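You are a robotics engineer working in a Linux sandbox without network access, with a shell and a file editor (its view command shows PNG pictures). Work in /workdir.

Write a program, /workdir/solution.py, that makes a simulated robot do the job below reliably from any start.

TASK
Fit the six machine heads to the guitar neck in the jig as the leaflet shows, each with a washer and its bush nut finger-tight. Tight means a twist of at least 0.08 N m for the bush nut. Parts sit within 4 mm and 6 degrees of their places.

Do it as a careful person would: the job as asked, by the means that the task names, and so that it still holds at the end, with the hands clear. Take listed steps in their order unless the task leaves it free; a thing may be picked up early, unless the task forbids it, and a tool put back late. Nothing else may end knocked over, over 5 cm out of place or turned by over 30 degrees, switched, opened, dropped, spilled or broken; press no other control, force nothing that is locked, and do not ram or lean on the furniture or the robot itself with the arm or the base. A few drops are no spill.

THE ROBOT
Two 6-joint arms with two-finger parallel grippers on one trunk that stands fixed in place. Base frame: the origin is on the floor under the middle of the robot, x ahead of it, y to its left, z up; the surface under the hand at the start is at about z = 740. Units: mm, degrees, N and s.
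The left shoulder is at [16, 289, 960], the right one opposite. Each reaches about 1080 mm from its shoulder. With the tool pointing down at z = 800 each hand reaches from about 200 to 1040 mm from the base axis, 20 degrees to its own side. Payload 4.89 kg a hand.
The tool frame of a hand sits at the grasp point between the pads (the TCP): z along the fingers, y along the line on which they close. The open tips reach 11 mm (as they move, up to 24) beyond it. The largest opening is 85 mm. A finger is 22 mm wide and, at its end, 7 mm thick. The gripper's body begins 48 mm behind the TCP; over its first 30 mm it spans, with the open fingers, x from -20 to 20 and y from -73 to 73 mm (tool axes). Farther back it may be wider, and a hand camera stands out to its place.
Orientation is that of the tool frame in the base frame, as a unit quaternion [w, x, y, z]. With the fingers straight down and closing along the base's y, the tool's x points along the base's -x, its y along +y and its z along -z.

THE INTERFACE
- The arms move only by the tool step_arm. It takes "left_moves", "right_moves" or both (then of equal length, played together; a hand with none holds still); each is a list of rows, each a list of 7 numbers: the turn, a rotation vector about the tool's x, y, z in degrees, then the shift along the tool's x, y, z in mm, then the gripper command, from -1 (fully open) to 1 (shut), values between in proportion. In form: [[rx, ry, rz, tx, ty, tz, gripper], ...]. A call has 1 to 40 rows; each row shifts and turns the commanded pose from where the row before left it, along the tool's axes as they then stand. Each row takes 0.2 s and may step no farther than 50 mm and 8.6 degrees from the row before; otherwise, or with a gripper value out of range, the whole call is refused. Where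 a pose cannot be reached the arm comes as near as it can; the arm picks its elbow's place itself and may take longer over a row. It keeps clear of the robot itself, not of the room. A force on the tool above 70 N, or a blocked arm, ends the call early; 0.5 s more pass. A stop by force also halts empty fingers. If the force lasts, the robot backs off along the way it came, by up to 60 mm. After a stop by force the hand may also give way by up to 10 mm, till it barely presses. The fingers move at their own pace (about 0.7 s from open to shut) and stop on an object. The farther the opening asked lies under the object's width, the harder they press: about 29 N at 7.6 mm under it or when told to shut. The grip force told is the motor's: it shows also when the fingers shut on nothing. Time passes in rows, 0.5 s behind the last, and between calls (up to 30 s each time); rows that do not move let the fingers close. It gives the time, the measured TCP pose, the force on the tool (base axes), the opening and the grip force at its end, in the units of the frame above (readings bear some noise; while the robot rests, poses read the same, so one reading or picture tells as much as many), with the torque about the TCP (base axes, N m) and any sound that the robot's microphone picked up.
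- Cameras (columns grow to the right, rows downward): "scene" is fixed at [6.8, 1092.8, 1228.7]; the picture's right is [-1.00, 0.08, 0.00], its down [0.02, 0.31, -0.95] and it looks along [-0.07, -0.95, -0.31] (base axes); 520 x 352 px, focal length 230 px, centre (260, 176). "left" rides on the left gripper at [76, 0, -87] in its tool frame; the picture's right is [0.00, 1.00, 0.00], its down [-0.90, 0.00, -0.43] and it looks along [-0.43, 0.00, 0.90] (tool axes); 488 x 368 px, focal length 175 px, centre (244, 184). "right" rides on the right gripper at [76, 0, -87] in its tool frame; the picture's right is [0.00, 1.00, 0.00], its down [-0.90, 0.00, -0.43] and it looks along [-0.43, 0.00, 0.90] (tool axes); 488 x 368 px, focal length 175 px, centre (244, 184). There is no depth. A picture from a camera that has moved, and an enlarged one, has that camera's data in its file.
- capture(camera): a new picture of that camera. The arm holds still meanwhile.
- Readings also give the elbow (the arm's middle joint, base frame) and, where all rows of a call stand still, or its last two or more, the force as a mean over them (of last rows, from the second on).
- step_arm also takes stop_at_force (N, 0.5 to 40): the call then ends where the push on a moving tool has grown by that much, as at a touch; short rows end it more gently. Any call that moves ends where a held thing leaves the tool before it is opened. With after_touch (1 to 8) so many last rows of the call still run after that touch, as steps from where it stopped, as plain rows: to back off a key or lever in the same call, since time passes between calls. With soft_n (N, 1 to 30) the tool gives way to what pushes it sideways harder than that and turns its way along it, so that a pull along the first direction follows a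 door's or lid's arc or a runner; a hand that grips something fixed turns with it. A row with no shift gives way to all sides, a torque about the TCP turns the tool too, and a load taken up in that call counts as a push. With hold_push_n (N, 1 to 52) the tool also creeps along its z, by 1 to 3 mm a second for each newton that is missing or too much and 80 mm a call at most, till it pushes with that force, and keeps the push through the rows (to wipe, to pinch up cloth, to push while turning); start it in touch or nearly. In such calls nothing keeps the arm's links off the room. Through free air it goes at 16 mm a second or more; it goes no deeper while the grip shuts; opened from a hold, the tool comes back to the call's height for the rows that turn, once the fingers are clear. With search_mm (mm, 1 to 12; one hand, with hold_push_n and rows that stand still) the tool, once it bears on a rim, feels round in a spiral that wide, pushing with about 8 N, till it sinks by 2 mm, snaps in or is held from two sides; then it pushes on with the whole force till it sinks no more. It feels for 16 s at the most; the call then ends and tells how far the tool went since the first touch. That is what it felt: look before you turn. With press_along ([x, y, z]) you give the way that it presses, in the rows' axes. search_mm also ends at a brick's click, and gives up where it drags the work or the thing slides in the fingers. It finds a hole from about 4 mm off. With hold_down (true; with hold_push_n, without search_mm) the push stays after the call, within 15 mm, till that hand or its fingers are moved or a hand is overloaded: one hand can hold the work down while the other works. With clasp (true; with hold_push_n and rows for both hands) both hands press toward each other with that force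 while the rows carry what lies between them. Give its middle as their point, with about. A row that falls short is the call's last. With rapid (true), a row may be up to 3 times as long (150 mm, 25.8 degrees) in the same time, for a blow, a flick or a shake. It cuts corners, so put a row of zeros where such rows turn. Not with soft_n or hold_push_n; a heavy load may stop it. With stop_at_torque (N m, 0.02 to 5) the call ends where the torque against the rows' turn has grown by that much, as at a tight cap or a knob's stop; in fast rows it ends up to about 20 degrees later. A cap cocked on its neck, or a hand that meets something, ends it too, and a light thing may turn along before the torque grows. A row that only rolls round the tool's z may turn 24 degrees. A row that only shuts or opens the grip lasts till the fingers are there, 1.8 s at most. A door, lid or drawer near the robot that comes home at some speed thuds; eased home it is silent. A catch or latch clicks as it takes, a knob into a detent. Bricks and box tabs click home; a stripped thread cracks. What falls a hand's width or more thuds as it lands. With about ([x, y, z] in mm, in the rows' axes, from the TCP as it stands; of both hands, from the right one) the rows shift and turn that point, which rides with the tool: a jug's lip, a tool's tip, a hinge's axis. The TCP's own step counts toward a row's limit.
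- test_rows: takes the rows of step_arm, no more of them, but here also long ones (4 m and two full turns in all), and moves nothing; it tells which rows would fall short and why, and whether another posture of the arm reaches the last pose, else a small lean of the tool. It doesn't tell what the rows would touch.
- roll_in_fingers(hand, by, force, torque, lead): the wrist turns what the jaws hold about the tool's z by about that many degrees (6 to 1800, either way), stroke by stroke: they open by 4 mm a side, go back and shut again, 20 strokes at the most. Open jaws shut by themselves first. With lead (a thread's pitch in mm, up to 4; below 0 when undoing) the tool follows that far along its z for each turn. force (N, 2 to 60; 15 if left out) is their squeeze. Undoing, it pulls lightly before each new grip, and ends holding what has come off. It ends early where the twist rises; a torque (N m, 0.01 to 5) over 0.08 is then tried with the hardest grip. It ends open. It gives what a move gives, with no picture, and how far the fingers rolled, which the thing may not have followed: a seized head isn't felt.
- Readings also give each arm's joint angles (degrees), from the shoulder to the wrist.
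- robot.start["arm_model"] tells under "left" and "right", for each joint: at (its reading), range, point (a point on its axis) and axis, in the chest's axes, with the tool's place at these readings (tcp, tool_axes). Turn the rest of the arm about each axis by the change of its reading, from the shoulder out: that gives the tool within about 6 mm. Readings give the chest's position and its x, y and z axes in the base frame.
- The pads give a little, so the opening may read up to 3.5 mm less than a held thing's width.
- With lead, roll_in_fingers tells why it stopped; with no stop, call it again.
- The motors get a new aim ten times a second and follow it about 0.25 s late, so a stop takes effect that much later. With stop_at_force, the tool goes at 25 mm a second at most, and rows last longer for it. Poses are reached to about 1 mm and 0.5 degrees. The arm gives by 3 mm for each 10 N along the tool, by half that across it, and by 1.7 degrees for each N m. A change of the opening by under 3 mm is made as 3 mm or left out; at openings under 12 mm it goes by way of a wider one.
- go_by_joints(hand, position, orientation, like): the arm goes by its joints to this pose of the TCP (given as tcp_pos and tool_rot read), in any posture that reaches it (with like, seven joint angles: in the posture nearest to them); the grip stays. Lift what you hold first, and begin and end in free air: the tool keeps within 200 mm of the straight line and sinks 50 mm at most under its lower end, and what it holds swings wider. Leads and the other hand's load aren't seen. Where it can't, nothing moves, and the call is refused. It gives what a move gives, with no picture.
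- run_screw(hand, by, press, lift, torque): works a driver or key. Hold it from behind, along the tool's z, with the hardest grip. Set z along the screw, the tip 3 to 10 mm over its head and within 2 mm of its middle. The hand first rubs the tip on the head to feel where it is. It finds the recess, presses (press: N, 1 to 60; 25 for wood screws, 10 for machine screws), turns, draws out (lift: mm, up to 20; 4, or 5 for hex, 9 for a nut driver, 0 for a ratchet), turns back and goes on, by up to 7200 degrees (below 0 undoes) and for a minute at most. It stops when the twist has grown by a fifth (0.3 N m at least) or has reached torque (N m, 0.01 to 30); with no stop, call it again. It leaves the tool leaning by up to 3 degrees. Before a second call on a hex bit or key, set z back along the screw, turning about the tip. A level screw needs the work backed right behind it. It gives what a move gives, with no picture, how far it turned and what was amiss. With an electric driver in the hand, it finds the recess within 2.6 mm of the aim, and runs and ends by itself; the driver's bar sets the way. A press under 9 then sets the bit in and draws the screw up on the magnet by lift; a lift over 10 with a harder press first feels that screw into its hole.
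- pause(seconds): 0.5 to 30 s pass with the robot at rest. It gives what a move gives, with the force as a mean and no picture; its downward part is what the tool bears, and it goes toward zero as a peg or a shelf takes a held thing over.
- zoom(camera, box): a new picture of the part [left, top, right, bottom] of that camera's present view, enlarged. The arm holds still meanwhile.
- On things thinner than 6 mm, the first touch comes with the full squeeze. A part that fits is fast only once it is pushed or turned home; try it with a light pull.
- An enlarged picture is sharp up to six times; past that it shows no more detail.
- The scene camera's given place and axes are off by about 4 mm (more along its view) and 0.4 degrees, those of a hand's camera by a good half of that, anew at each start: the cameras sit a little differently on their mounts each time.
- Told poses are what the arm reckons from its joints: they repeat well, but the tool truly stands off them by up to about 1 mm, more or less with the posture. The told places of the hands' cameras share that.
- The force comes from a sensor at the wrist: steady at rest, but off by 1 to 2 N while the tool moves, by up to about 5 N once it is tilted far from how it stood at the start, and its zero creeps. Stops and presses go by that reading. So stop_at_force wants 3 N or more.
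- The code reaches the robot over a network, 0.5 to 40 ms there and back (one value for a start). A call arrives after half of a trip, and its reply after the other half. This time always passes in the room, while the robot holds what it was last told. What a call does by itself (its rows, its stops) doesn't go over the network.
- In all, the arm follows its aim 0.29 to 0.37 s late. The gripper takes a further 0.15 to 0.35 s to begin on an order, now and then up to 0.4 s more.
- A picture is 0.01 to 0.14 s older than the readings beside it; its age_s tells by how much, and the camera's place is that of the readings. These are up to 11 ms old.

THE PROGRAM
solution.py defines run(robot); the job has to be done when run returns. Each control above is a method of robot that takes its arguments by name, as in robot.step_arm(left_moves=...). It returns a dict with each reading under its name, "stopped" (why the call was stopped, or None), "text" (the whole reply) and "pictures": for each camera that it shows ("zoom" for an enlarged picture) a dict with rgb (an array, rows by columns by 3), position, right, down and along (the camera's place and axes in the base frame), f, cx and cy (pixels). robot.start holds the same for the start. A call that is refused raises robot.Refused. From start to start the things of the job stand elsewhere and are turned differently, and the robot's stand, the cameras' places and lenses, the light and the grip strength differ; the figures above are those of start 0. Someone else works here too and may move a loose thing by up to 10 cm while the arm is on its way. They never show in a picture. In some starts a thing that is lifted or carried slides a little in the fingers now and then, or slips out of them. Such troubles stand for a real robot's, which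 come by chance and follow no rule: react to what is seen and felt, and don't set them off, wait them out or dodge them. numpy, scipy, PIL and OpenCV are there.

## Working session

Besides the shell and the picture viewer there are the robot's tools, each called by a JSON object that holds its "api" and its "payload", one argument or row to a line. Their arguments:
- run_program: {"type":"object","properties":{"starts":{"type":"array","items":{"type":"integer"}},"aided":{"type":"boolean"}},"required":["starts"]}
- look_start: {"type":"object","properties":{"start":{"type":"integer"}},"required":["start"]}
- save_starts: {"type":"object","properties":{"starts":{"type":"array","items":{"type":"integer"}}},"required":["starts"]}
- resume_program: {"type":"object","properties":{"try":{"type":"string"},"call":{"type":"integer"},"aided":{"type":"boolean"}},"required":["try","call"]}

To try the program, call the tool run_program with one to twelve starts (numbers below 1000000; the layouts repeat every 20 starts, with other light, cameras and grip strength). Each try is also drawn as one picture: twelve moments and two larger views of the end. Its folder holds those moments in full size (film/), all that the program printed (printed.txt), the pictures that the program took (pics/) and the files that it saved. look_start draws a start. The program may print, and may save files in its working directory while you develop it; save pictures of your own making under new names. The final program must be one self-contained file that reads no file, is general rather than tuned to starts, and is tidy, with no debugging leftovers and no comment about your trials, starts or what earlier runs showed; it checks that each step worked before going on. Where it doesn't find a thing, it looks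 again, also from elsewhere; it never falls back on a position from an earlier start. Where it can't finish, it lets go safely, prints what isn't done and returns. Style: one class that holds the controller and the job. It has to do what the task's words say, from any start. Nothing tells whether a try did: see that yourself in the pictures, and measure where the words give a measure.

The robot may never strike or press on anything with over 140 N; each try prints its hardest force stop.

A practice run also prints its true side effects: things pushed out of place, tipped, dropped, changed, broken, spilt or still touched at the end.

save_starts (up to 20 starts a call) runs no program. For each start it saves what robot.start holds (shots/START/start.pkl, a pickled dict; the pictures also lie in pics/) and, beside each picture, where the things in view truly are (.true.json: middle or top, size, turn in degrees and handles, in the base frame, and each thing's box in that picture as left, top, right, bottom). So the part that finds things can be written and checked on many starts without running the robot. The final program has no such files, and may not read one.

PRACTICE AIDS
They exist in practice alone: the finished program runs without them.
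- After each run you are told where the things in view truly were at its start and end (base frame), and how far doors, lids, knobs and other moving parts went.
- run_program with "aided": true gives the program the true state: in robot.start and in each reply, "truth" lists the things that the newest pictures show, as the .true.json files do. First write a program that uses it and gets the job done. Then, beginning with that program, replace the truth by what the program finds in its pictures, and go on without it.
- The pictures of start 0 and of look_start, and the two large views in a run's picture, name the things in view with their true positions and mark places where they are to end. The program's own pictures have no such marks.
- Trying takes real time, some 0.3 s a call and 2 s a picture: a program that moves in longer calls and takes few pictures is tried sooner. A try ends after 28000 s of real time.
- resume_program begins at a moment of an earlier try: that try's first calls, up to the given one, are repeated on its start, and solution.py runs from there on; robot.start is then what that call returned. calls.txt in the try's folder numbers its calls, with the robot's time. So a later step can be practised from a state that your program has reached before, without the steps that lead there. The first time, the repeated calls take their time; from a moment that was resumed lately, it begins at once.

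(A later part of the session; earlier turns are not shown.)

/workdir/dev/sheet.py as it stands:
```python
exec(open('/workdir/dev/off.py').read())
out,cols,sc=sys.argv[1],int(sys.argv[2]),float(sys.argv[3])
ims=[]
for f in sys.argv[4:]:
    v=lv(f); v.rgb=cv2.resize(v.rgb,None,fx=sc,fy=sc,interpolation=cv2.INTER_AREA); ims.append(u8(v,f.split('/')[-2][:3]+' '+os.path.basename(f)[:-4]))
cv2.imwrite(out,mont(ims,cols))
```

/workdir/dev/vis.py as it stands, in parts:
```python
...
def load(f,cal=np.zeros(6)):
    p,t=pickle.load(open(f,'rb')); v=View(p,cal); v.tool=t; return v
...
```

{"api": "run_program", "payload": {
  "starts": [0,9,3]
}}

```text
start 0: the program crashed; ended at 240 s after 125 calls; force stops 0; side effects: none; picture: runs/011_start0/film.png
truly, at the start (base frame, mm): guitar neck middle [692.0, -105.0, 779.0], turned -92.0 degrees; machine head middle [386.0, -199.0, 759.0], turned 177.0 degrees; washer middle [392.0, 129.0, 757.0], turned -90.0 degrees; machine head middle [440.0, -165.0, 759.0], turned 153.0 degrees; washer middle [392.0, 87.0, 757.0], turned -90.0 degrees; machine head middle [397.0, -285.0, 759.0], turned -164.0 degrees; washer middle [392.0, 45.0, 757.0], turned -90.0 degrees; machine head middle [409.0, -471.0, 759.0], turned -40.0 degrees; washer middle [392.0, 3.0, 757.0], turned -90.0 degrees; machine head middle [415.0, -347.0, 759.0], turned 95.0 degrees; washer middle [392.0, -39.0, 757.0], turned -90.0 degrees; machine head middle [434.0, -399.0, 759.0], turned 82.0 degrees; washer middle [392.0, -81.0, 757.0], turned -90.0 degrees; bush nut middle [426.0, 129.0, 753.0], turned -90.0 degrees; bush nut middle [426.0, 87.0, 753.0], turned -90.0 degrees; bush nut middle [426.0, 45.0, 753.0], turned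 -90.0 degrees
truly, at the end (base frame, mm): guitar neck middle [692.0, -105.0, 779.0], turned -92.0 degrees; machine head middle [508.0, 102.0, 771.0], turned 90.0 degrees; washer middle [392.0, 129.0, 757.0], turned -90.0 degrees; machine head middle [586.0, 55.0, 771.0], turned -90.0 degrees; washer middle [392.0, 87.0, 757.0], turned -90.0 degrees; machine head middle [586.0, 99.0, 771.0], turned -90.0 degrees; washer middle [392.0, 45.0, 757.0], turned -90.0 degrees; machine head middle [508.0, 58.0, 771.0], turned 90.0 degrees; washer middle [392.0, 3.0, 757.0], turned -90.0 degrees; machine head middle [508.0, 15.0, 771.0], turned 90.0 degrees; washer middle [392.0, -39.0, 757.0], turned -90.0 degrees; washer middle [392.0, -81.0, 757.0], turned -90.0 degrees; bush nut middle [426.0, 129.0, 753.0], turned -90.0 degrees; bush nut middle [426.0, 87.0, 753.0], turned -90.0 degrees; bush nut middle [426.0, 45.0, 753.0], turned -90.0 degrees; bush nut middle [426.0, 3.0, 753.0], turned -90.0 degrees
194.45  740.3    65.95] 0.872 1.0 0.182
[132.2 #77] key [523.11  53.6  740.3  359.94] 0.78 0.931 0.298
[132.2 #77] key [522.99   8.25 740.3  358.62] 0.758 0.793 0.308
[132.2 #77] key [523.06  99.71 740.3  360.47] 0.754 1.0 0.277
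[140.0 #81] key [ 392.45 -195.62  740.3    62.62] 0.954 1.0 0.225
[141.8 #82] align [-0.18 -0.06 -0.  ]
[143.0 #83] gripped head [ 392.45 -195.62  740.3    62.62   -0.      0.  ] 5.5 [-0.1, 0.8, 0.0]
[148.0 #84] carried None 5.5
[148.0 #85] in hand [ 0.27  0.26  0.   -0.79 -0.    0.  ] 1.0
[148.0 #85] foot [ 0.29  0.   18.  ] twist -3.654 -4.092
[148.9 #86] align [-0.22 -0.73  0.2 ]
[149.7 #87] align [-0.32  0.37  0.1 ]
[151.9 #88] seated [-1.22  0.07  0.4 ] 0.183 [0.3, 1.4, 0.8]
[154.7 #91] check [ 0.53 -0.34  0.   -0.15 -0.    0.  ] 1.0 [-0.7   0.35 38.  ]
[168.9 #97] key [522.68  54.74 740.3    1.62] 0.788 1.0 0.286
[168.9 #97] key [522.74  10.05 740.3    0.78] 0.777 1.0 0.27
[168.9 #97] key [522.29  99.28 740.3  359.51] 0.719 1.0 0.291
[168.9 #97] key [581.66  52.85 740.3  179.99] 0.685 1.0 0.228
[190.6 #105] key [522.88  54.51 740.3    1.33] 0.782 1.0 0.272
[190.6 #105] key [522.47  99.13 740.3  359.62] 0.778 1.0 0.283
[190.6 #105] key [522.6    8.98 740.3  357.99] 0.772 0.793 0.278
[190.6 #105] key [581.96  99.82 740.3  178.51] 0.698 1.0 0.195
[190.6 #105] key [581.46  52.55 740.3  180.6 ] 0.698 1.0 0.232
[214.8 #115] key [522.82  53.7  740.3    0.11] 0.783 1.0 0.273
[214.8 #115] key [522.86   8.61 740.3   -0.82] 0.776 1.0 0.291
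[214.8 #115] key [522.76  99.48 740.3  360.04] 0.723 1.0 0.256
[214.8 #115] key [581.93  52.93 740.3  179.51] 0.58 1.0 0.205
[214.8 #115] key [628.93  70.29 740.3  319.23] 0.566 0.707 0.058
[236.1 #123] key [522.77  54.52 740.3    1.21] 0.774 1.0 0.285
[236.1 #123] key [522.66   8.73 740.3   -1.28] 0.757 1.0 0.283
[236.1 #123] key [522.67 100.11 740.3  360.63] 0.752 1.0 0.267
Traceback (most recent call last):
  File "solution.py", line 737, in run
    j.find_jig(); j.calibrate(); j.save('cal'); j.fit_heads(); j.save('heads'); j.fit_neck(); j.save('neck')
                                                ~~~~~~~~~~~^^
  File "solution.py", line 615, in fit_heads
    raise RuntimeError(f"{len(empty)} machine heads are not in their nests")
RuntimeError: 1 machine heads are not in their nests

start 9: the program ran to its end; ended at 286 s after 164 calls; force stops 0; side effects: none; picture: runs/011_start9/film.png
truly, at the start (base frame, mm): guitar neck middle [793.0, -120.0, 779.0], turned -94.0 degrees; machine head middle [508.0, -38.0, 759.0], turned 80.0 degrees; washer middle [493.0, 257.0, 757.0], turned -85.0 degrees; machine head middle [536.0, -199.0, 759.0], turned 107.0 degrees; washer middle [497.0, 215.0, 757.0], turned -85.0 degrees; machine head middle [497.0, -86.0, 759.0], turned 92.0 degrees; washer middle [500.0, 173.0, 757.0], turned -85.0 degrees; machine head middle [525.0, -306.0, 759.0], turned 116.0 degrees; washer middle [504.0, 132.0, 757.0], turned -85.0 degrees; machine head middle [491.0, -254.0, 759.0], turned 89.0 degrees; washer middle [507.0, 90.0, 757.0], turned -85.0 degrees; machine head middle [501.0, -403.0, 759.0], turned 44.0 degrees; washer middle [510.0, 48.0, 757.0], turned -85.0 degrees; bush nut middle [527.0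, 260.0, 753.0], turned -85.0 degrees; bush nut middle [531.0, 218.0, 753.0], turned -85.0 degrees; bush nut middle [534.0, 176.0, 753.0], turned -85.0 degrees
truly, at the end (base frame, mm): guitar neck middle [648.0, -80.0, 781.0], turned -90.0 degrees; machine head middle [608.0, 201.0, 771.0], turned 90.0 degrees; washer middle [493.0, 257.0, 757.0], turned -85.0 degrees; washer middle [497.0, 215.0, 757.0], turned -85.0 degrees; machine head middle [608.0, 158.0, 771.0], turned 90.0 degrees; washer middle [500.0, 173.0, 757.0], turned -85.0 degrees; machine head middle [608.0, 115.0, 771.0], turned 90.0 degrees; washer middle [504.0, 132.0, 757.0], turned -85.0 degrees; machine head middle [686.0, 198.0, 771.0], turned -90.0 degrees; washer middle [507.0, 90.0, 757.0], turned -85.0 degrees; machine head middle [687.0, 155.0, 771.0], turned -90.0 degrees; washer middle [510.0, 48.0, 757.0], turned -85.0 degrees; bush nut middle [527.0, 260.0, 753.0], turned -85.0 degrees; bush nut middle [531.0, 218.0, 753.0], turned -85.0 degrees; bush nut middle [534.0, 176.0, 753.0], turned -85.0 degrees; bush nut middle [538.0, 134.0, 753.0], turned -85.0 degrees
#124] gripped head [ 538.92 -114.58  740.1     6.05    0.      0.  ] 5.5 [-0.4, 0.1, 0.2]
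[234.0 #125] carried None 5.5
[234.0 #126] in hand [-0.03  0.06  0.   -0.68 -0.    0.  ] 1.0
[234.0 #126] foot [-0.15  0.   18.2 ] twist -7.26 -7.373
[234.9 #127] align [-0.33  0.13  0.2 ]
[237.3 #128] seated [-0.61  0.14 -0.1 ] 0.008 [0.3, 0.0, 0.0]
[240.1 #131] check [ 0.48 -0.39  0.    0.09 -0.    0.  ] 1.0 [-0.55  0.5  38.  ]
[240.1 #131] STATE heads
   TEXT step_arm right hand out of reach, approached as far as the arm can: row 12 (row 12: joint 3 at its end (1 is at the shoulder); short by 4.0 mm and 2.0 degrees)
[243.3 #133] neck 0.764 [808.28 115.34 779.6   -3.     0.     0.  ]
   TEXT step_arm right hand out of reach, approached as far as the arm can: row 1 (row 1: joint 3 at its end (1 is at the shoulder); short by 14.0 mm and 2.0 degrees)
[244.6 #135] headstock [808.56 115.64 779.19  -3.66  -0.    -0.  ] 0.847
[248.1 #137] fingerboard [-0.74 -0.12  1.11  0.    0.    0.21] 0.926
[250.0 #138] align [ 0.27 -0.02  0.2 ]
[250.0 #139] fingerboard [-0.94 -0.17  0.55 -0.03 -0.    0.1 ] 0.932 [-0.4, 0.1, -0.7] [-0.04, -0.04, 0.02]
[252.2 #140] gripped 47.2 [-0.1, 0.0, -0.5] [-0.03, -0.02, 0.03] 36.6
[253.9 #141] lifted 47.2 [-0.5, 0.2, -4.9] [0.0, -0.06, -0.01]
[255.8 #143] held [807.5  115.45 820.41  -3.65  -0.01  -0.1 ] [-0.31  0.06  0.47  0.05 -0.    0.13] 0.949 [-0.2, -0.1, -5.2] [0.06, -0.04, -0.02]
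[259.6 #145] held [ 0.55 -0.2  66.61 -0.12 -0.17  0.22] [ 0.68  0.03  0.69 -0.13  0.    0.15] 0.932 [-0.54 -0.24 64.71] [0.2, 0.0, -5.3] [0.04, 0.03, 0.01]
[261.3 #147] held [-0.5  -0.39 57.13 -0.11 -0.17  0.12] [-0.15  0.01 -0.48  0.02  0.   -0.1 ] 0.909 [-1.43 -0.41 56.1 ] [0.2, 0.2, -4.8] [0.02, 0.07, 0.0]
[263.1 #149] held [ 0.17  0.35 54.87  0.3  -0.09 -0.14] [-0.32  0.   -0.11  0.08  0.   -0.02] 0.892 [ 2.68  0.39 56.09] [-0.1, 0.3, -5.2] [-0.02, -0.01, 0.01]
[264.8 #150] down [-0.63  0.35 50.17  0.3  -0.09 -0.14] [-0.2, 0.5, -5.2] [-0.03, -0.04, 0.04]
[266.5 #151] down [-0.63  0.45 45.47  0.3  -0.09 -0.14] [-0.1, 0.0, -4.5] [0.02, -0.02, 0.04]
[268.6 #152] down [-0.33  0.25 34.77  0.3  -0.09 -0.14] [-0.4, -0.2, -4.9] [0.07, -0.05, 0.0]
[271.1 #153] down [-0.53  0.91 27.27  0.3  -0.09 -0.3 ] [-0.3, 0.1, -3.0] [-0.07, -0.09, 0.04]
[274.1 #156] released [-0.64  0.35 25.24  0.35 -0.   -0.72] 0.909 [ 2.32  0.54 31.43]
[280.3 #160] headstock [646.68 156.57 776.89   0.36  -0.    -0.  ] 0.722
[280.3 #160] [-0.53  0.37 24.79  0.29  0.    0.  ]
[280.3 #160] STATE neck

start 3: the program crashed; ended at 252 s after 144 calls; force stops 0; side effects: none; picture: runs/011_start3/film.png
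truly, at the start (base frame, mm): guitar neck middle [724.0, -155.0, 779.0], turned -91.0 degrees; machine head middle [395.0, -88.0, 759.0], turned 85.0 degrees; washer middle [412.0, 181.0, 757.0], turned -93.0 degrees; machine head middle [422.0, -161.0, 759.0], turned 108.0 degrees; washer middle [410.0, 139.0, 757.0], turned -93.0 degrees; machine head middle [452.0, -238.0, 759.0], turned -79.0 degrees; washer middle [408.0, 97.0, 757.0], turned -93.0 degrees; machine head middle [380.0, -274.0, 759.0], turned 70.0 degrees; washer middle [406.0, 55.0, 757.0], turned -93.0 degrees; machine head middle [456.0, -316.0, 759.0], turned -21.0 degrees; washer middle [404.0, 13.0, 757.0], turned -93.0 degrees; machine head middle [428.0, -404.0, 759.0], turned -42.0 degrees; washer middle [402.0, -29.0, 757.0], turned -93.0 degrees; bush nut middle [446.0, 180.0, 753.0], turned -93.0 degrees; bush nut middle [444.0, 138.0, 753.0], turned -93.0 degrees; bush nut middle [442.0, 96.0, 753.0], turned -93.0 degrees
truly, at the end (base frame, mm): guitar neck middle [724.0, -155.0, 779.0], turned -91.0 degrees; machine head middle [586.0, 105.0, 771.0], turned -90.0 degrees; washer middle [412.0, 181.0, 757.0], turned -93.0 degrees; machine head middle [586.0, 148.0, 771.0], turned -90.0 degrees; washer middle [410.0, 139.0, 757.0], turned -93.0 degrees; machine head middle [452.0, -238.0, 759.0], turned -79.0 degrees; washer middle [408.0, 97.0, 757.0], turned -93.0 degrees; washer middle [406.0, 55.0, 757.0], turned -93.0 degrees; machine head middle [508.0, 108.0, 771.0], turned 90.0 degrees; washer middle [404.0, 13.0, 757.0], turned -93.0 degrees; washer middle [402.0, -29.0, 757.0], turned -93.0 degrees; bush nut middle [444.0, 138.0, 753.0], turned -93.0 degrees;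 bush nut middle [442.0, 96.0, 753.0], turned -93.0 degrees; bush nut middle [440.0, 54.0, 753.0], turned -93.0 degrees; bush nut middle [438.0, 12.0, 753.0], turned -93.0 degrees; bush nut middle [436.0, -30.0, 753.0], turned -93.0 degrees
931 0.275
[176.1 #100] align [-0.37 -0.42 -0.1 ]
[177.3 #101] gripped head [ 500.18 -238.82  740.3    10.36    0.      0.  ] 0.0 [-0.6, -0.2, 0.9]
[191.4 #106] key [ 499.99 -240.65  740.3     6.46] 0.876 0.948 0.239
[191.4 #106] key [406.27 -92.83 740.3  348.25] 0.537 0.897 0.221
[194.3 #108] key [ 500.45 -238.62  740.3    10.31] 0.94 0.897 0.281
[196.0 #109] align [0.25 0.23 0.7 ]
[197.3 #110] gripped head [ 500.45 -238.62  740.3    10.31    0.      0.  ] 0.0 [0.2, -0.1, 0.2]
[201.7 #113] key [407.06 -89.79 740.3   -4.89] 0.941 1.0 0.217
[203.5 #114] align [0.17 0.17 0.4 ]
[205.0 #115] gripped head [407.06 -89.79 740.3   -4.89   0.     0.  ] 5.5 [-0.2, 0.4, -0.2]
[211.8 #116] carried None 5.5
[211.8 #117] in hand [-0.01 -0.05  0.    0.61 -0.   -0.  ] 1.0
[211.8 #117] foot [-0.16  0.   17.6 ] twist 7.34 7.431
[212.7 #118] align [-0.62 -0.05 -0.1 ]
[213.6 #119] align [ 0.58 -0.05  0.3 ]
[215.7 #120] seated [-0.48  0.06 -0.  ] 0.102 [0.6, 0.0, 0.4]
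[218.4 #123] check [ 0.34  0.   -0.    0.14  0.   -0.  ] 1.0 [-0.55  0.2  38.  ]
[224.1 #125] key [ 499.98 -242.53  740.3     2.89] 0.879 0.931 0.294
[227.1 #127] key [ 500.31 -238.75  740.3    10.49] 0.923 0.914 0.273
[228.8 #128] align [ 0.01 -0.4  -0.6 ]
[230.2 #129] gripped head [ 500.31 -238.75  740.3    10.49    0.      0.  ] 0.0 [-0.3, 0.0, 0.2]
[234.3 #132] key [ 500.31 -235.25  740.3    16.64] 0.863 0.914 0.253
[237.3 #134] key [ 500.1  -238.79  740.3    10.46] 0.926 0.931 0.279
[239.0 #135] align [-0.43 -0.06 -0.  ]
[240.3 #136] gripped head [ 500.1  -238.79  740.3    10.46    0.      0.  ] 0.0 [0.1, 0.0, 0.4]
[244.6 #139] key [ 500.59 -240.31  740.3     6.82] 0.872 0.931 0.299
[247.4 #141] key [ 500.13 -238.75  740.3    10.44] 0.921 0.914 0.276
[249.2 #142] align [ 0.08 -0.3   0.1 ]
[250.5 #143] gripped head [ 500.13 -238.75  740.3    10.44    0.      0.  ] 0.0 [-1.2, 0.5, 0.3]
Traceback (most recent call last):
  File "solution.py", line 737, in run
    j.find_jig(); j.calibrate(); j.save('cal'); j.fit_heads(); j.save('heads'); j.fit_neck(); j.save('neck')
                                                ~~~~~~~~~~~^^
  File "solution.py", line 615, in fit_heads
    raise RuntimeError(f"{len(empty)} machine heads are not in their nests")
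RuntimeError: 1 machine heads are not in their nests
```

```bash
cd /workdir; grep -v "\] key" runs/011_start0/printed.txt
```

```text
[6.3 #3] jig 0.769 [548.  60. 752.   0.   0.   0.]
[14.6 #7] nests [548.6   59.4  752.53   0.26   0.11  -0.02] 0.977
[16.7 #9] nests [548.9   59.16 752.78   0.25  -0.04   0.07] 1.0
[20.0 #11] nests [545.31  59.   752.61   0.25  -0.06   0.05] 0.896
[24.1 #13] nests [545.33  54.01 752.77   0.25  -0.03   0.15] 0.992
[26.2 #15] nests [545.02  54.12 752.72   0.25  -0.27  -0.16] 0.984
[26.2 #15] mount [ -2.62  -2.05  -0.43  -0.16  -0.1    0.17 547.16  56.53 752.3    0.06  -0.    -0.  ] 0.076
[26.2 #15] STATE cal
[50.1 #26] align [ 0.78  0.45 -0.1 ]
[51.3 #27] gripped head [ 388.55 -187.05  740.3    87.06   -0.      0.  ] 5.5 [-0.1, 0.2, 0.5]
[55.5 #28] carried None 5.5
[55.5 #29] in hand [-0.47 -0.11  0.    0.03 -0.    0.  ] 1.0
[55.5 #29] foot [-0.03  0.   18.2 ] twist 1.12 0.9
[56.4 #30] align [-0.71  0.69 -0.4 ]
[57.2 #31] align [ 0.59 -0.51 -0.2 ]
[59.4 #32] seated [-0.99  0.51  0.3 ] 0.027 [0.3, 0.7, 1.1]
[62.0 #35] check [-0.38  0.37  0.   -0.05 -0.    0.  ] 1.0 [-0.8   0.55 38.  ]
[68.0 #38] align [-0.39 -0.2  -0.1 ]
[69.4 #39] gripped head [ 394.54 -272.66  740.3   106.23   -0.      0.  ] 5.5 [0.4, 0.7, 0.5]
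[73.6 #40] carried None 5.5
[73.6 #41] in hand [ 0.24 -0.04  0.   -0.4  -0.    0.  ] 1.0
[73.6 #41] foot [ 0.36  0.   18.1 ] twist 0.652 0.717
[74.5 #42] align [-0.54 -0.34  0.3 ]
[76.7 #43] seated [-1.04 -0.34  0.4 ] 0.018 [0.1, 0.5, 0.8]
[79.3 #46] check [ 0.79  0.34  0.    0.21 -0.    0.  ] 1.0 [-1.15 -0.4  38.  ]
[91.2 #50] align [-0.51  0.69  0.1 ]
[92.6 #51] gripped head [ 399.69 -480.    740.3   230.1    -0.      0.  ] 5.5 [0.5, 0.7, 0.6]
[98.0 #52] carried None 5.5
[98.0 #53] in hand [-0.01 -0.09  0.    0.9  -0.    0.  ] 1.0
[98.0 #53] foot [ 0.08  0.   17.9 ] twist 5.162 4.996
[98.9 #54] align [-0.36  0.95 -0.8 ]
[99.7 #55] align [-0.17  0.04  0.4 ]
[101.7 #56] seated [-0.63  0.26  0.2 ] 0.172 [0.0, 0.8, 0.8]
[104.3 #59] check [-0.54  0.09  0.    0.22 -0.    0.  ] 1.0 [-0.95  0.25 38.  ]
[109.7 #62] align [-0.41  0.12  0.7 ]
[111.1 #63] gripped head [ 427.6  -347.69  740.3     5.24    0.      0.  ] 5.5 [0.2, 0.5, 0.4]
[115.2 #64] carried None 5.5
[115.2 #65] in hand [-0.21 -0.33  0.   -1.12 -0.    0.  ] 1.0
[115.2 #65] foot [ 0.54  0.   17.4 ] twist -6.118 -6.664
[116.0 #66] align [-0.76 -0.02 -0.  ]
[116.8 #67] align [ 0.54 -0.22 -0.1 ]
[119.0 #68] seated [-1.32  0.22  0.2 ] -0.45 [0.7, 0.7, 1.1]
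[121.6 #71] check [-0.59  0.2   0.   -0.66 -0.    0.  ] 1.0 [-0.95  0.4  38.  ]
[141.8 #82] align [-0.18 -0.06 -0.  ]
[143.0 #83] gripped head [ 392.45 -195.62  740.3    62.62   -0.      0.  ] 5.5 [-0.1, 0.8, 0.0]
[148.0 #84] carried None 5.5
[148.0 #85] in hand [ 0.27  0.26  0.   -0.79 -0.    0.  ] 1.0
[148.0 #85] foot [ 0.29  0.   18.  ] twist -3.654 -4.092
[148.9 #86] align [-0.22 -0.73  0.2 ]
[149.7 #87] align [-0.32  0.37  0.1 ]
[151.9 #88] seated [-1.22  0.07  0.4 ] 0.183 [0.3, 1.4, 0.8]
[154.7 #91] check [ 0.53 -0.34  0.   -0.15 -0.    0.  ] 1.0 [-0.7   0.35 38.  ]
Traceback (most recent call last):
  File "solution.py", line 737, in run
    j.find_jig(); j.calibrate(); j.save('cal'); j.fit_heads(); j.save('heads'); j.fit_neck(); j.save('neck')
                                                ~~~~~~~~~~~^^
  File "solution.py", line 615, in fit_heads
    raise RuntimeError(f"{len(empty)} machine heads are not in their nests")
RuntimeError: 1 machine heads are not in their nests
```

```bash
cd /workdir; cat > tmp/a.py <<'E'
import pickle,numpy as np
np.set_printoptions(precision=1,suppress=True)
for s in (0,9,15):
    st=pickle.load(open(f'shots/{s}/start.pkl','rb'))
    print(st['chest position'],st['chest axes'])
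    if s==0: print(st['arm_model']['right'])
E
python3 tmp/a.py; python3 dev/sheet.py tmp/a.png 3 1 runs/011_start0/v017* runs/011_start0/v019* runs/011_start0/v097* runs/011_start3/v017* runs/011_start3/v019* runs/011_start3/v108*; head -c 1500 runs/011_start0/printed.txt | tail -c 900
```

```text
[-0.1, 0.1, 960.0] [[1.0, 0.0004, 0.0], [-0.0004, 1.0, 0.0], [0.0, 0.0, 1.0]]
{'at': [-8.46, -3.09, 0.0, 103.22, 100.2, 90.05, -8.61], 'range': [[-170.0, 170.0], [-95.0, 112.0], [0.0, 0.0], [2.0, 164.0], [-66.0, 273.0], [-170.0, 170.0], [-175.0, 175.0]], 'point': [[60.0, -420.0, 0.0], [80.3, -283.5, 0.0], [80.3, -283.5, 0.0], [38.4, -409.7, 424.4], [420.1, -466.5, 355.4], [438.8, -340.9, 355.4], [537.8, -355.7, 255.5]], 'axis': [[0.0, 0.0, 1.0], [0.1471, 0.9891, 0.0], [0.0, 0.0, 0.0], [0.1471, 0.9891, 0.0], [-0.1471, -0.9891, 0.0], [-0.9891, 0.1471, -0.0011], [0.0009, -0.0011, -1.0]], 'slides': [False, False, False, False, False, False, False], 'tcp': [537.9, -355.8, 113.5], 'tool_axes': [[-1.0, -0.0026, -0.0009], [-0.0026, 1.0, -0.0011], [0.0009, -0.0011, -1.0]]}
[0.2, 0.0, 960.0] [[1.0, 0.0, 0.0], [0.0, 1.0, 0.0], [0.0, 0.0, 1.0]]
[-0.1, -0.1, 960.0] [[1.0, 0.0, 0.0], [0.0, 1.0, 0.0], [0.0, 0.0, 1.0]]
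 -272.22  740.3   105.22] 0.818 1.0 0.199
[35.5 #19] key [ 398.01 -478.63  740.3   226.43] 0.848 1.0 0.222
[35.5 #19] key [ 396.17 -271.62  740.3   101.73] 0.833 0.862 0.239
[35.5 #19] key [ 427.7  -344.64  740.3    10.53] 0.826 0.948 0.203
[48.3 #25] key [ 388.55 -187.05  740.3    87.06] 0.951 1.0 0.238
[50.1 #26] align [ 0.78  0.45 -0.1 ]
[51.3 #27] gripped head [ 388.55 -187.05  740.3    87.06   -0.      0.  ] 5.5 [-0.1, 0.2, 0.5]
[55.5 #28] carried None 5.5
[55.5 #29] in hand [-0.47 -0.11  0.    0.03 -0.    0.  ] 1.0
[55.5 #29] foot [-0.03  0.   18.2 ] twist 1.12 0.9
[56.4 #30] align [-0.71  0.69 -0.4 ]
[57.2 #31] align [ 0.59 -0.51 -0.2 ]
[59.4 #32] seated [-0.99  0.51  0.3 ] 0.027 [0.3, 0.7, 1.1]
[62.0 #35] check [-0.38  0.37  0.   -0.05 -0.    0.  ] 1.0 [-0.8   0.55 38.  ]
[66.3 #37] key [ 394.54 -272.66  740.3   106.23] 0.948 0.983 0.211
[68.0 #38] align [-0.39 -0.2  -0.1 ]
[69.4
```

View /workdir/tmp/a.png

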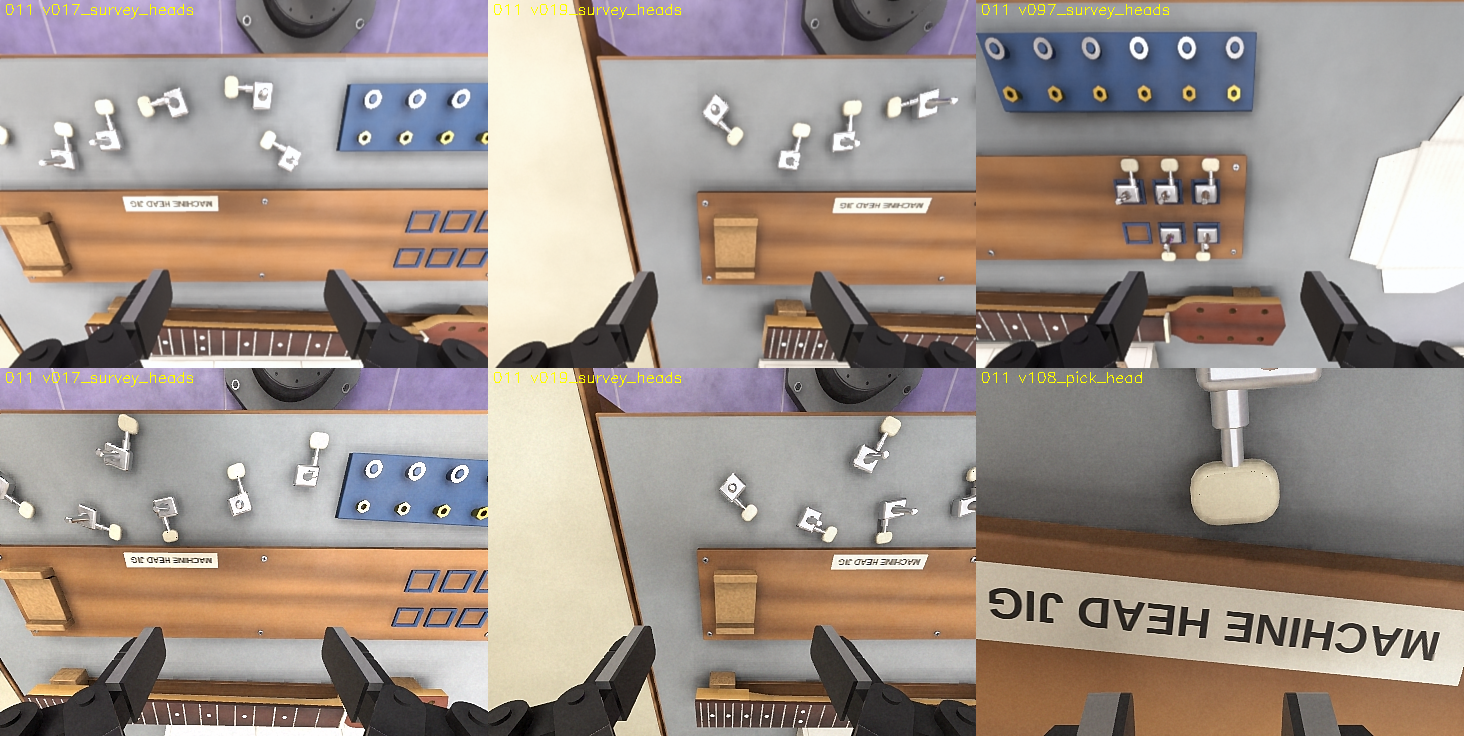

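```bash
cd /workdir; ls runs/011_start9/v1[3-9]*; python3 dev/sheet.py tmp/a.png 3 1 runs/011_start9/v133* runs/011_start9/v139* runs/011_start9/v149* runs/011_start9/v158* runs/011_start9/v160* runs/011_start9/v162*; grep -v "\] key" runs/011_start9/printed.txt | grep -v align | head -70 | cut -c1-200
```

```text
runs/011_start9/v131_seat_head.pkl
runs/011_start9/v133_find_neck.pkl
runs/011_start9/v135_fit_headstock.pkl
runs/011_start9/v137_see_fingerboard.pkl
runs/011_start9/v139_see_fingerboard.pkl
runs/011_start9/v143_see_fingerboard.pkl
runs/011_start9/v145_see_fingerboard.pkl
runs/011_start9/v147_see_fingerboard.pkl
runs/011_start9/v149_see_fingerboard.pkl
runs/011_start9/v156_see_fingerboard.pkl
runs/011_start9/v158_fit_neck.pkl
runs/011_start9/v160_fit_headstock.pkl
runs/011_start9/v162_run.pkl
runs/011_start9/v164_run.pkl
[5.0 #3] jig 0.697 [648. 154. 752.   0.   0.   0.]
[13.4 #7] nests [648.98 153.17 753.33   0.02   0.32  -0.06] 0.982
[15.5 #9] nests [648.97 153.36 753.55   0.     0.11   0.13] 0.995
[18.9 #11] nests [650.69 156.82 753.44   0.01  -0.04  -0.08] 0.922
[23.1 #13] nests [645.93 159.14 753.61  -0.01  -0.07   0.23] 0.992
[25.2 #15] nests [645.96 159.65 753.39  -0.01  -0.33  -0.07] 0.979
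[25.2 #15] mount [  3.2   -2.63   0.31  -0.16  -0.04  -0.09 647.21 156.2  752.1    0.07  -0.    -0.  ] 0.106
[25.2 #15] STATE cal
[44.0 #25] gripped head [520.35 -42.04 740.1  349.76   0.     0.  ] 5.5 [-0.1, 0.1, 0.1]
[47.4 #26] carried None 5.5
[47.4 #27] in hand [-0.32  0.01  0.   -0.03 -0.    0.  ] 1.0
[47.4 #27] foot [ 0.43  0.   18.3 ] twist -0.301 -0.285
[50.4 #29] seated [-0.61 -0.07 -0.1 ] -0.257 [0.1, 0.2, 0.0]
[53.2 #32] check [-0.43  0.2   0.    0.04 -0.   -0.  ] 1.0 [-0.65  0.4  38.  ]
[59.5 #36] gripped head [509.69 -87.94 740.1    1.85   0.    -0.  ] 5.5 [0.2, -0.2, 0.0]
[63.0 #37] carried None 5.5
[63.0 #38] in hand [-0.11 -0.06  0.   -0.5  -0.    0.  ] 1.0
[63.0 #38] foot [ 0.33  0.   18.1 ] twist -2.781 -2.887
[67.2 #41] seated [-1.05  0.42 -0.  ] -0.102 [0.1, 0.1, 0.2]
[70.0 #44] check [-0.86  0.35 -0.    0.04  0.   -0.  ] 1.0 [-1.25  0.55 38.  ]
[79.0 #50] gripped head [ 536.7  -301.59  740.1    25.77    0.      0.  ] 5.5 [-0.1, -0.1, -0.1]
[83.3 #51] carried None 5.5
[83.3 #52] in hand [-0.16 -0.17  0.   -0.97 -0.    0.  ] 1.0
[83.3 #52] foot [-0.   0.  18.5] twist -0.753 -1.072
[87.0 #55] seated [-0.86  0.71  2.1 ] -0.136 [-0.5, 0.1, 0.2]
   TEXT step_arm the right tool went since the first touch: [-1.3, -0.1, -0.6]
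[104.5 #56] searched [-1.41  0.13 -0.8 ] [1.1, -1.1, 7.4]
[107.8 #59] check [-1.29  0.37 -0.   -0.04 -0.    0.  ] 1.0 [-1.7   0.55 38.  ]
[112.6 #63] gripped head [620.   113.88 752.1    0.1   -0.    -0.  ] 5.5 [-0.2, 0.1, -0.5]
[114.7 #64] carried None 5.5
[114.7 #65] in hand [-0.29  0.13  0.   -0.27 -0.    0.  ] 1.0
[114.7 #65] foot [ 0.61  0.   18.2 ] twist -0.304 -0.06
[117.4 #67] seated [0.23 0.1  3.  ] -0.031 [0.0, 0.4, 0.6]
   TEXT step_arm the right tool went since the first touch: [-1.8, -0.2, -3.5]
[134.7 #68] searched [-1.84 -0.02 -0.79] [-0.2, 1.3, 7.3]
[138.4 #71] check [-1.13 -0.45 -0.   -0.89  0.    0.  ] 1.0 [-1.55 -0.2  38.  ]
[143.2 #75] gripped head [619.93 113.15 752.1   -0.49   0.     0.  ] 5.5 [-0.1, -0.5, -0.5]
[145.3 #76] carried None 5.5
[145.3 #77] in hand [ 0.16  0.03  0.    0.37 -0.    0.  ] 1.0
[145.3 #77] foot [-0.12  0.   18.4 ] twist 0.962 1.025
[148.0 #79] seated [-0.44  0.26  1.9 ] 0.318 [-1.1, -0.8, 0.3]
   STOP step_arm stopped in row 2 (right hand): it sank and bears again, or is held from two sides; the commanded pose is now the measured one
   TEXT step_arm the right tool went since the first touch: [-1.3, -1.6, -2.2]
[154.2 #80] searched [-1.11 -0.55 -0.39] [0.5, 2.1, 0.5]
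[156.9 #83] check [-1.36 -0.3  -0.    0.03  0.    0.  ] 1.0 [-1.7 -0.2 38. ]
[161.4 #87] gripped head [619.91 112.62 752.1   -0.05   0.     0.  ] 5.5 [-0.1, -0.1, -0.4]
[163.5 #88] carried None 5.5
[163.5 #89] in hand [-0.17 -0.08  0.   -0.1  -0.    0.  ] 1.0
[163.5 #89] foot [ 0.46  0.   18.3 ] twist -0.348 -0.501
[168.5 #93] seated [-0.82 -0.1  -0.  ] 0.04 [-0.1, 0.2, 0.4]
[171.3 #96] check [-0.84 -0.31 -0.    0.22  0.    0.  ] 1.0 [-1.25 -0.2  38.  ]
[178.2 #100] gripped head [ 503.37 -256.3   740.1    -0.81    0.      0.  ] 5.5 [-0.5, 0.0, 0.1]
[184.9 #101] carried None 5.5
[184.9 #102] in hand [ 0.11 -0.11  0.    0.39 -0.    0.  ] 1.0
[184.9 #102] foot [ 0.85  0.   17.5 ] twist 0.87 1.071
[188.2 #104] seated [-1.05  0.14  0.1 ] 0.112 [0.1, 0.3, 0.5]
[191.0 #107] check [ 0.74 -0.21 -0.    0.26 -0.   -0.  ] 1.0 [-1.    0.35 38.  ]
[201.7 #111] gripped head [ 508.01 -413.34  740.1   314.21    0.      0.  ] 5.5 [-0.5, 0.3, -0.4]
[209.6 #112] carried None 5.5
[209.6 #113] in hand [ 0.08 -0.44  0.    0.79 -0.   -0.  ] 1.0
[209.6 #113] foot [ 0.23  0.   17.7 ] twist 2.437 3.254
[212.8 #115] seated [-0.61  0.21  0.1 ] 0.304 [0.4, -0.3, 0.5]
[215.6 #118] check [ 0.63 -0.33  0.    0.37 -0.   -0.  ] 1.0 [-0.7  0.5 38. ]
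[227.5 #124] gripped head [ 538.92 -114.58  740.1     6.05    0.      0.  ] 5.5 [-0.4, 0.1, 0.2]
[234.0 #125] carried None 5.5
[234.0 #126] in hand [-0.03  0.06  0.   -0.68 -0.    0.  ] 1.0
[234.0 #126] foot [-0.15  0.   18.2 ] twist -7.26 -7.373
[237.3 #128] seated [-0.61  0.14 -0.1 ] 0.008 [0.3, 0.0, 0.0]
[240.1 #131] check [ 0.48 -0.39  0.    0.09 -0.    0.  ] 1.0 [-0.55  0.5  38.  ]
[240.1 #131] STATE heads
```

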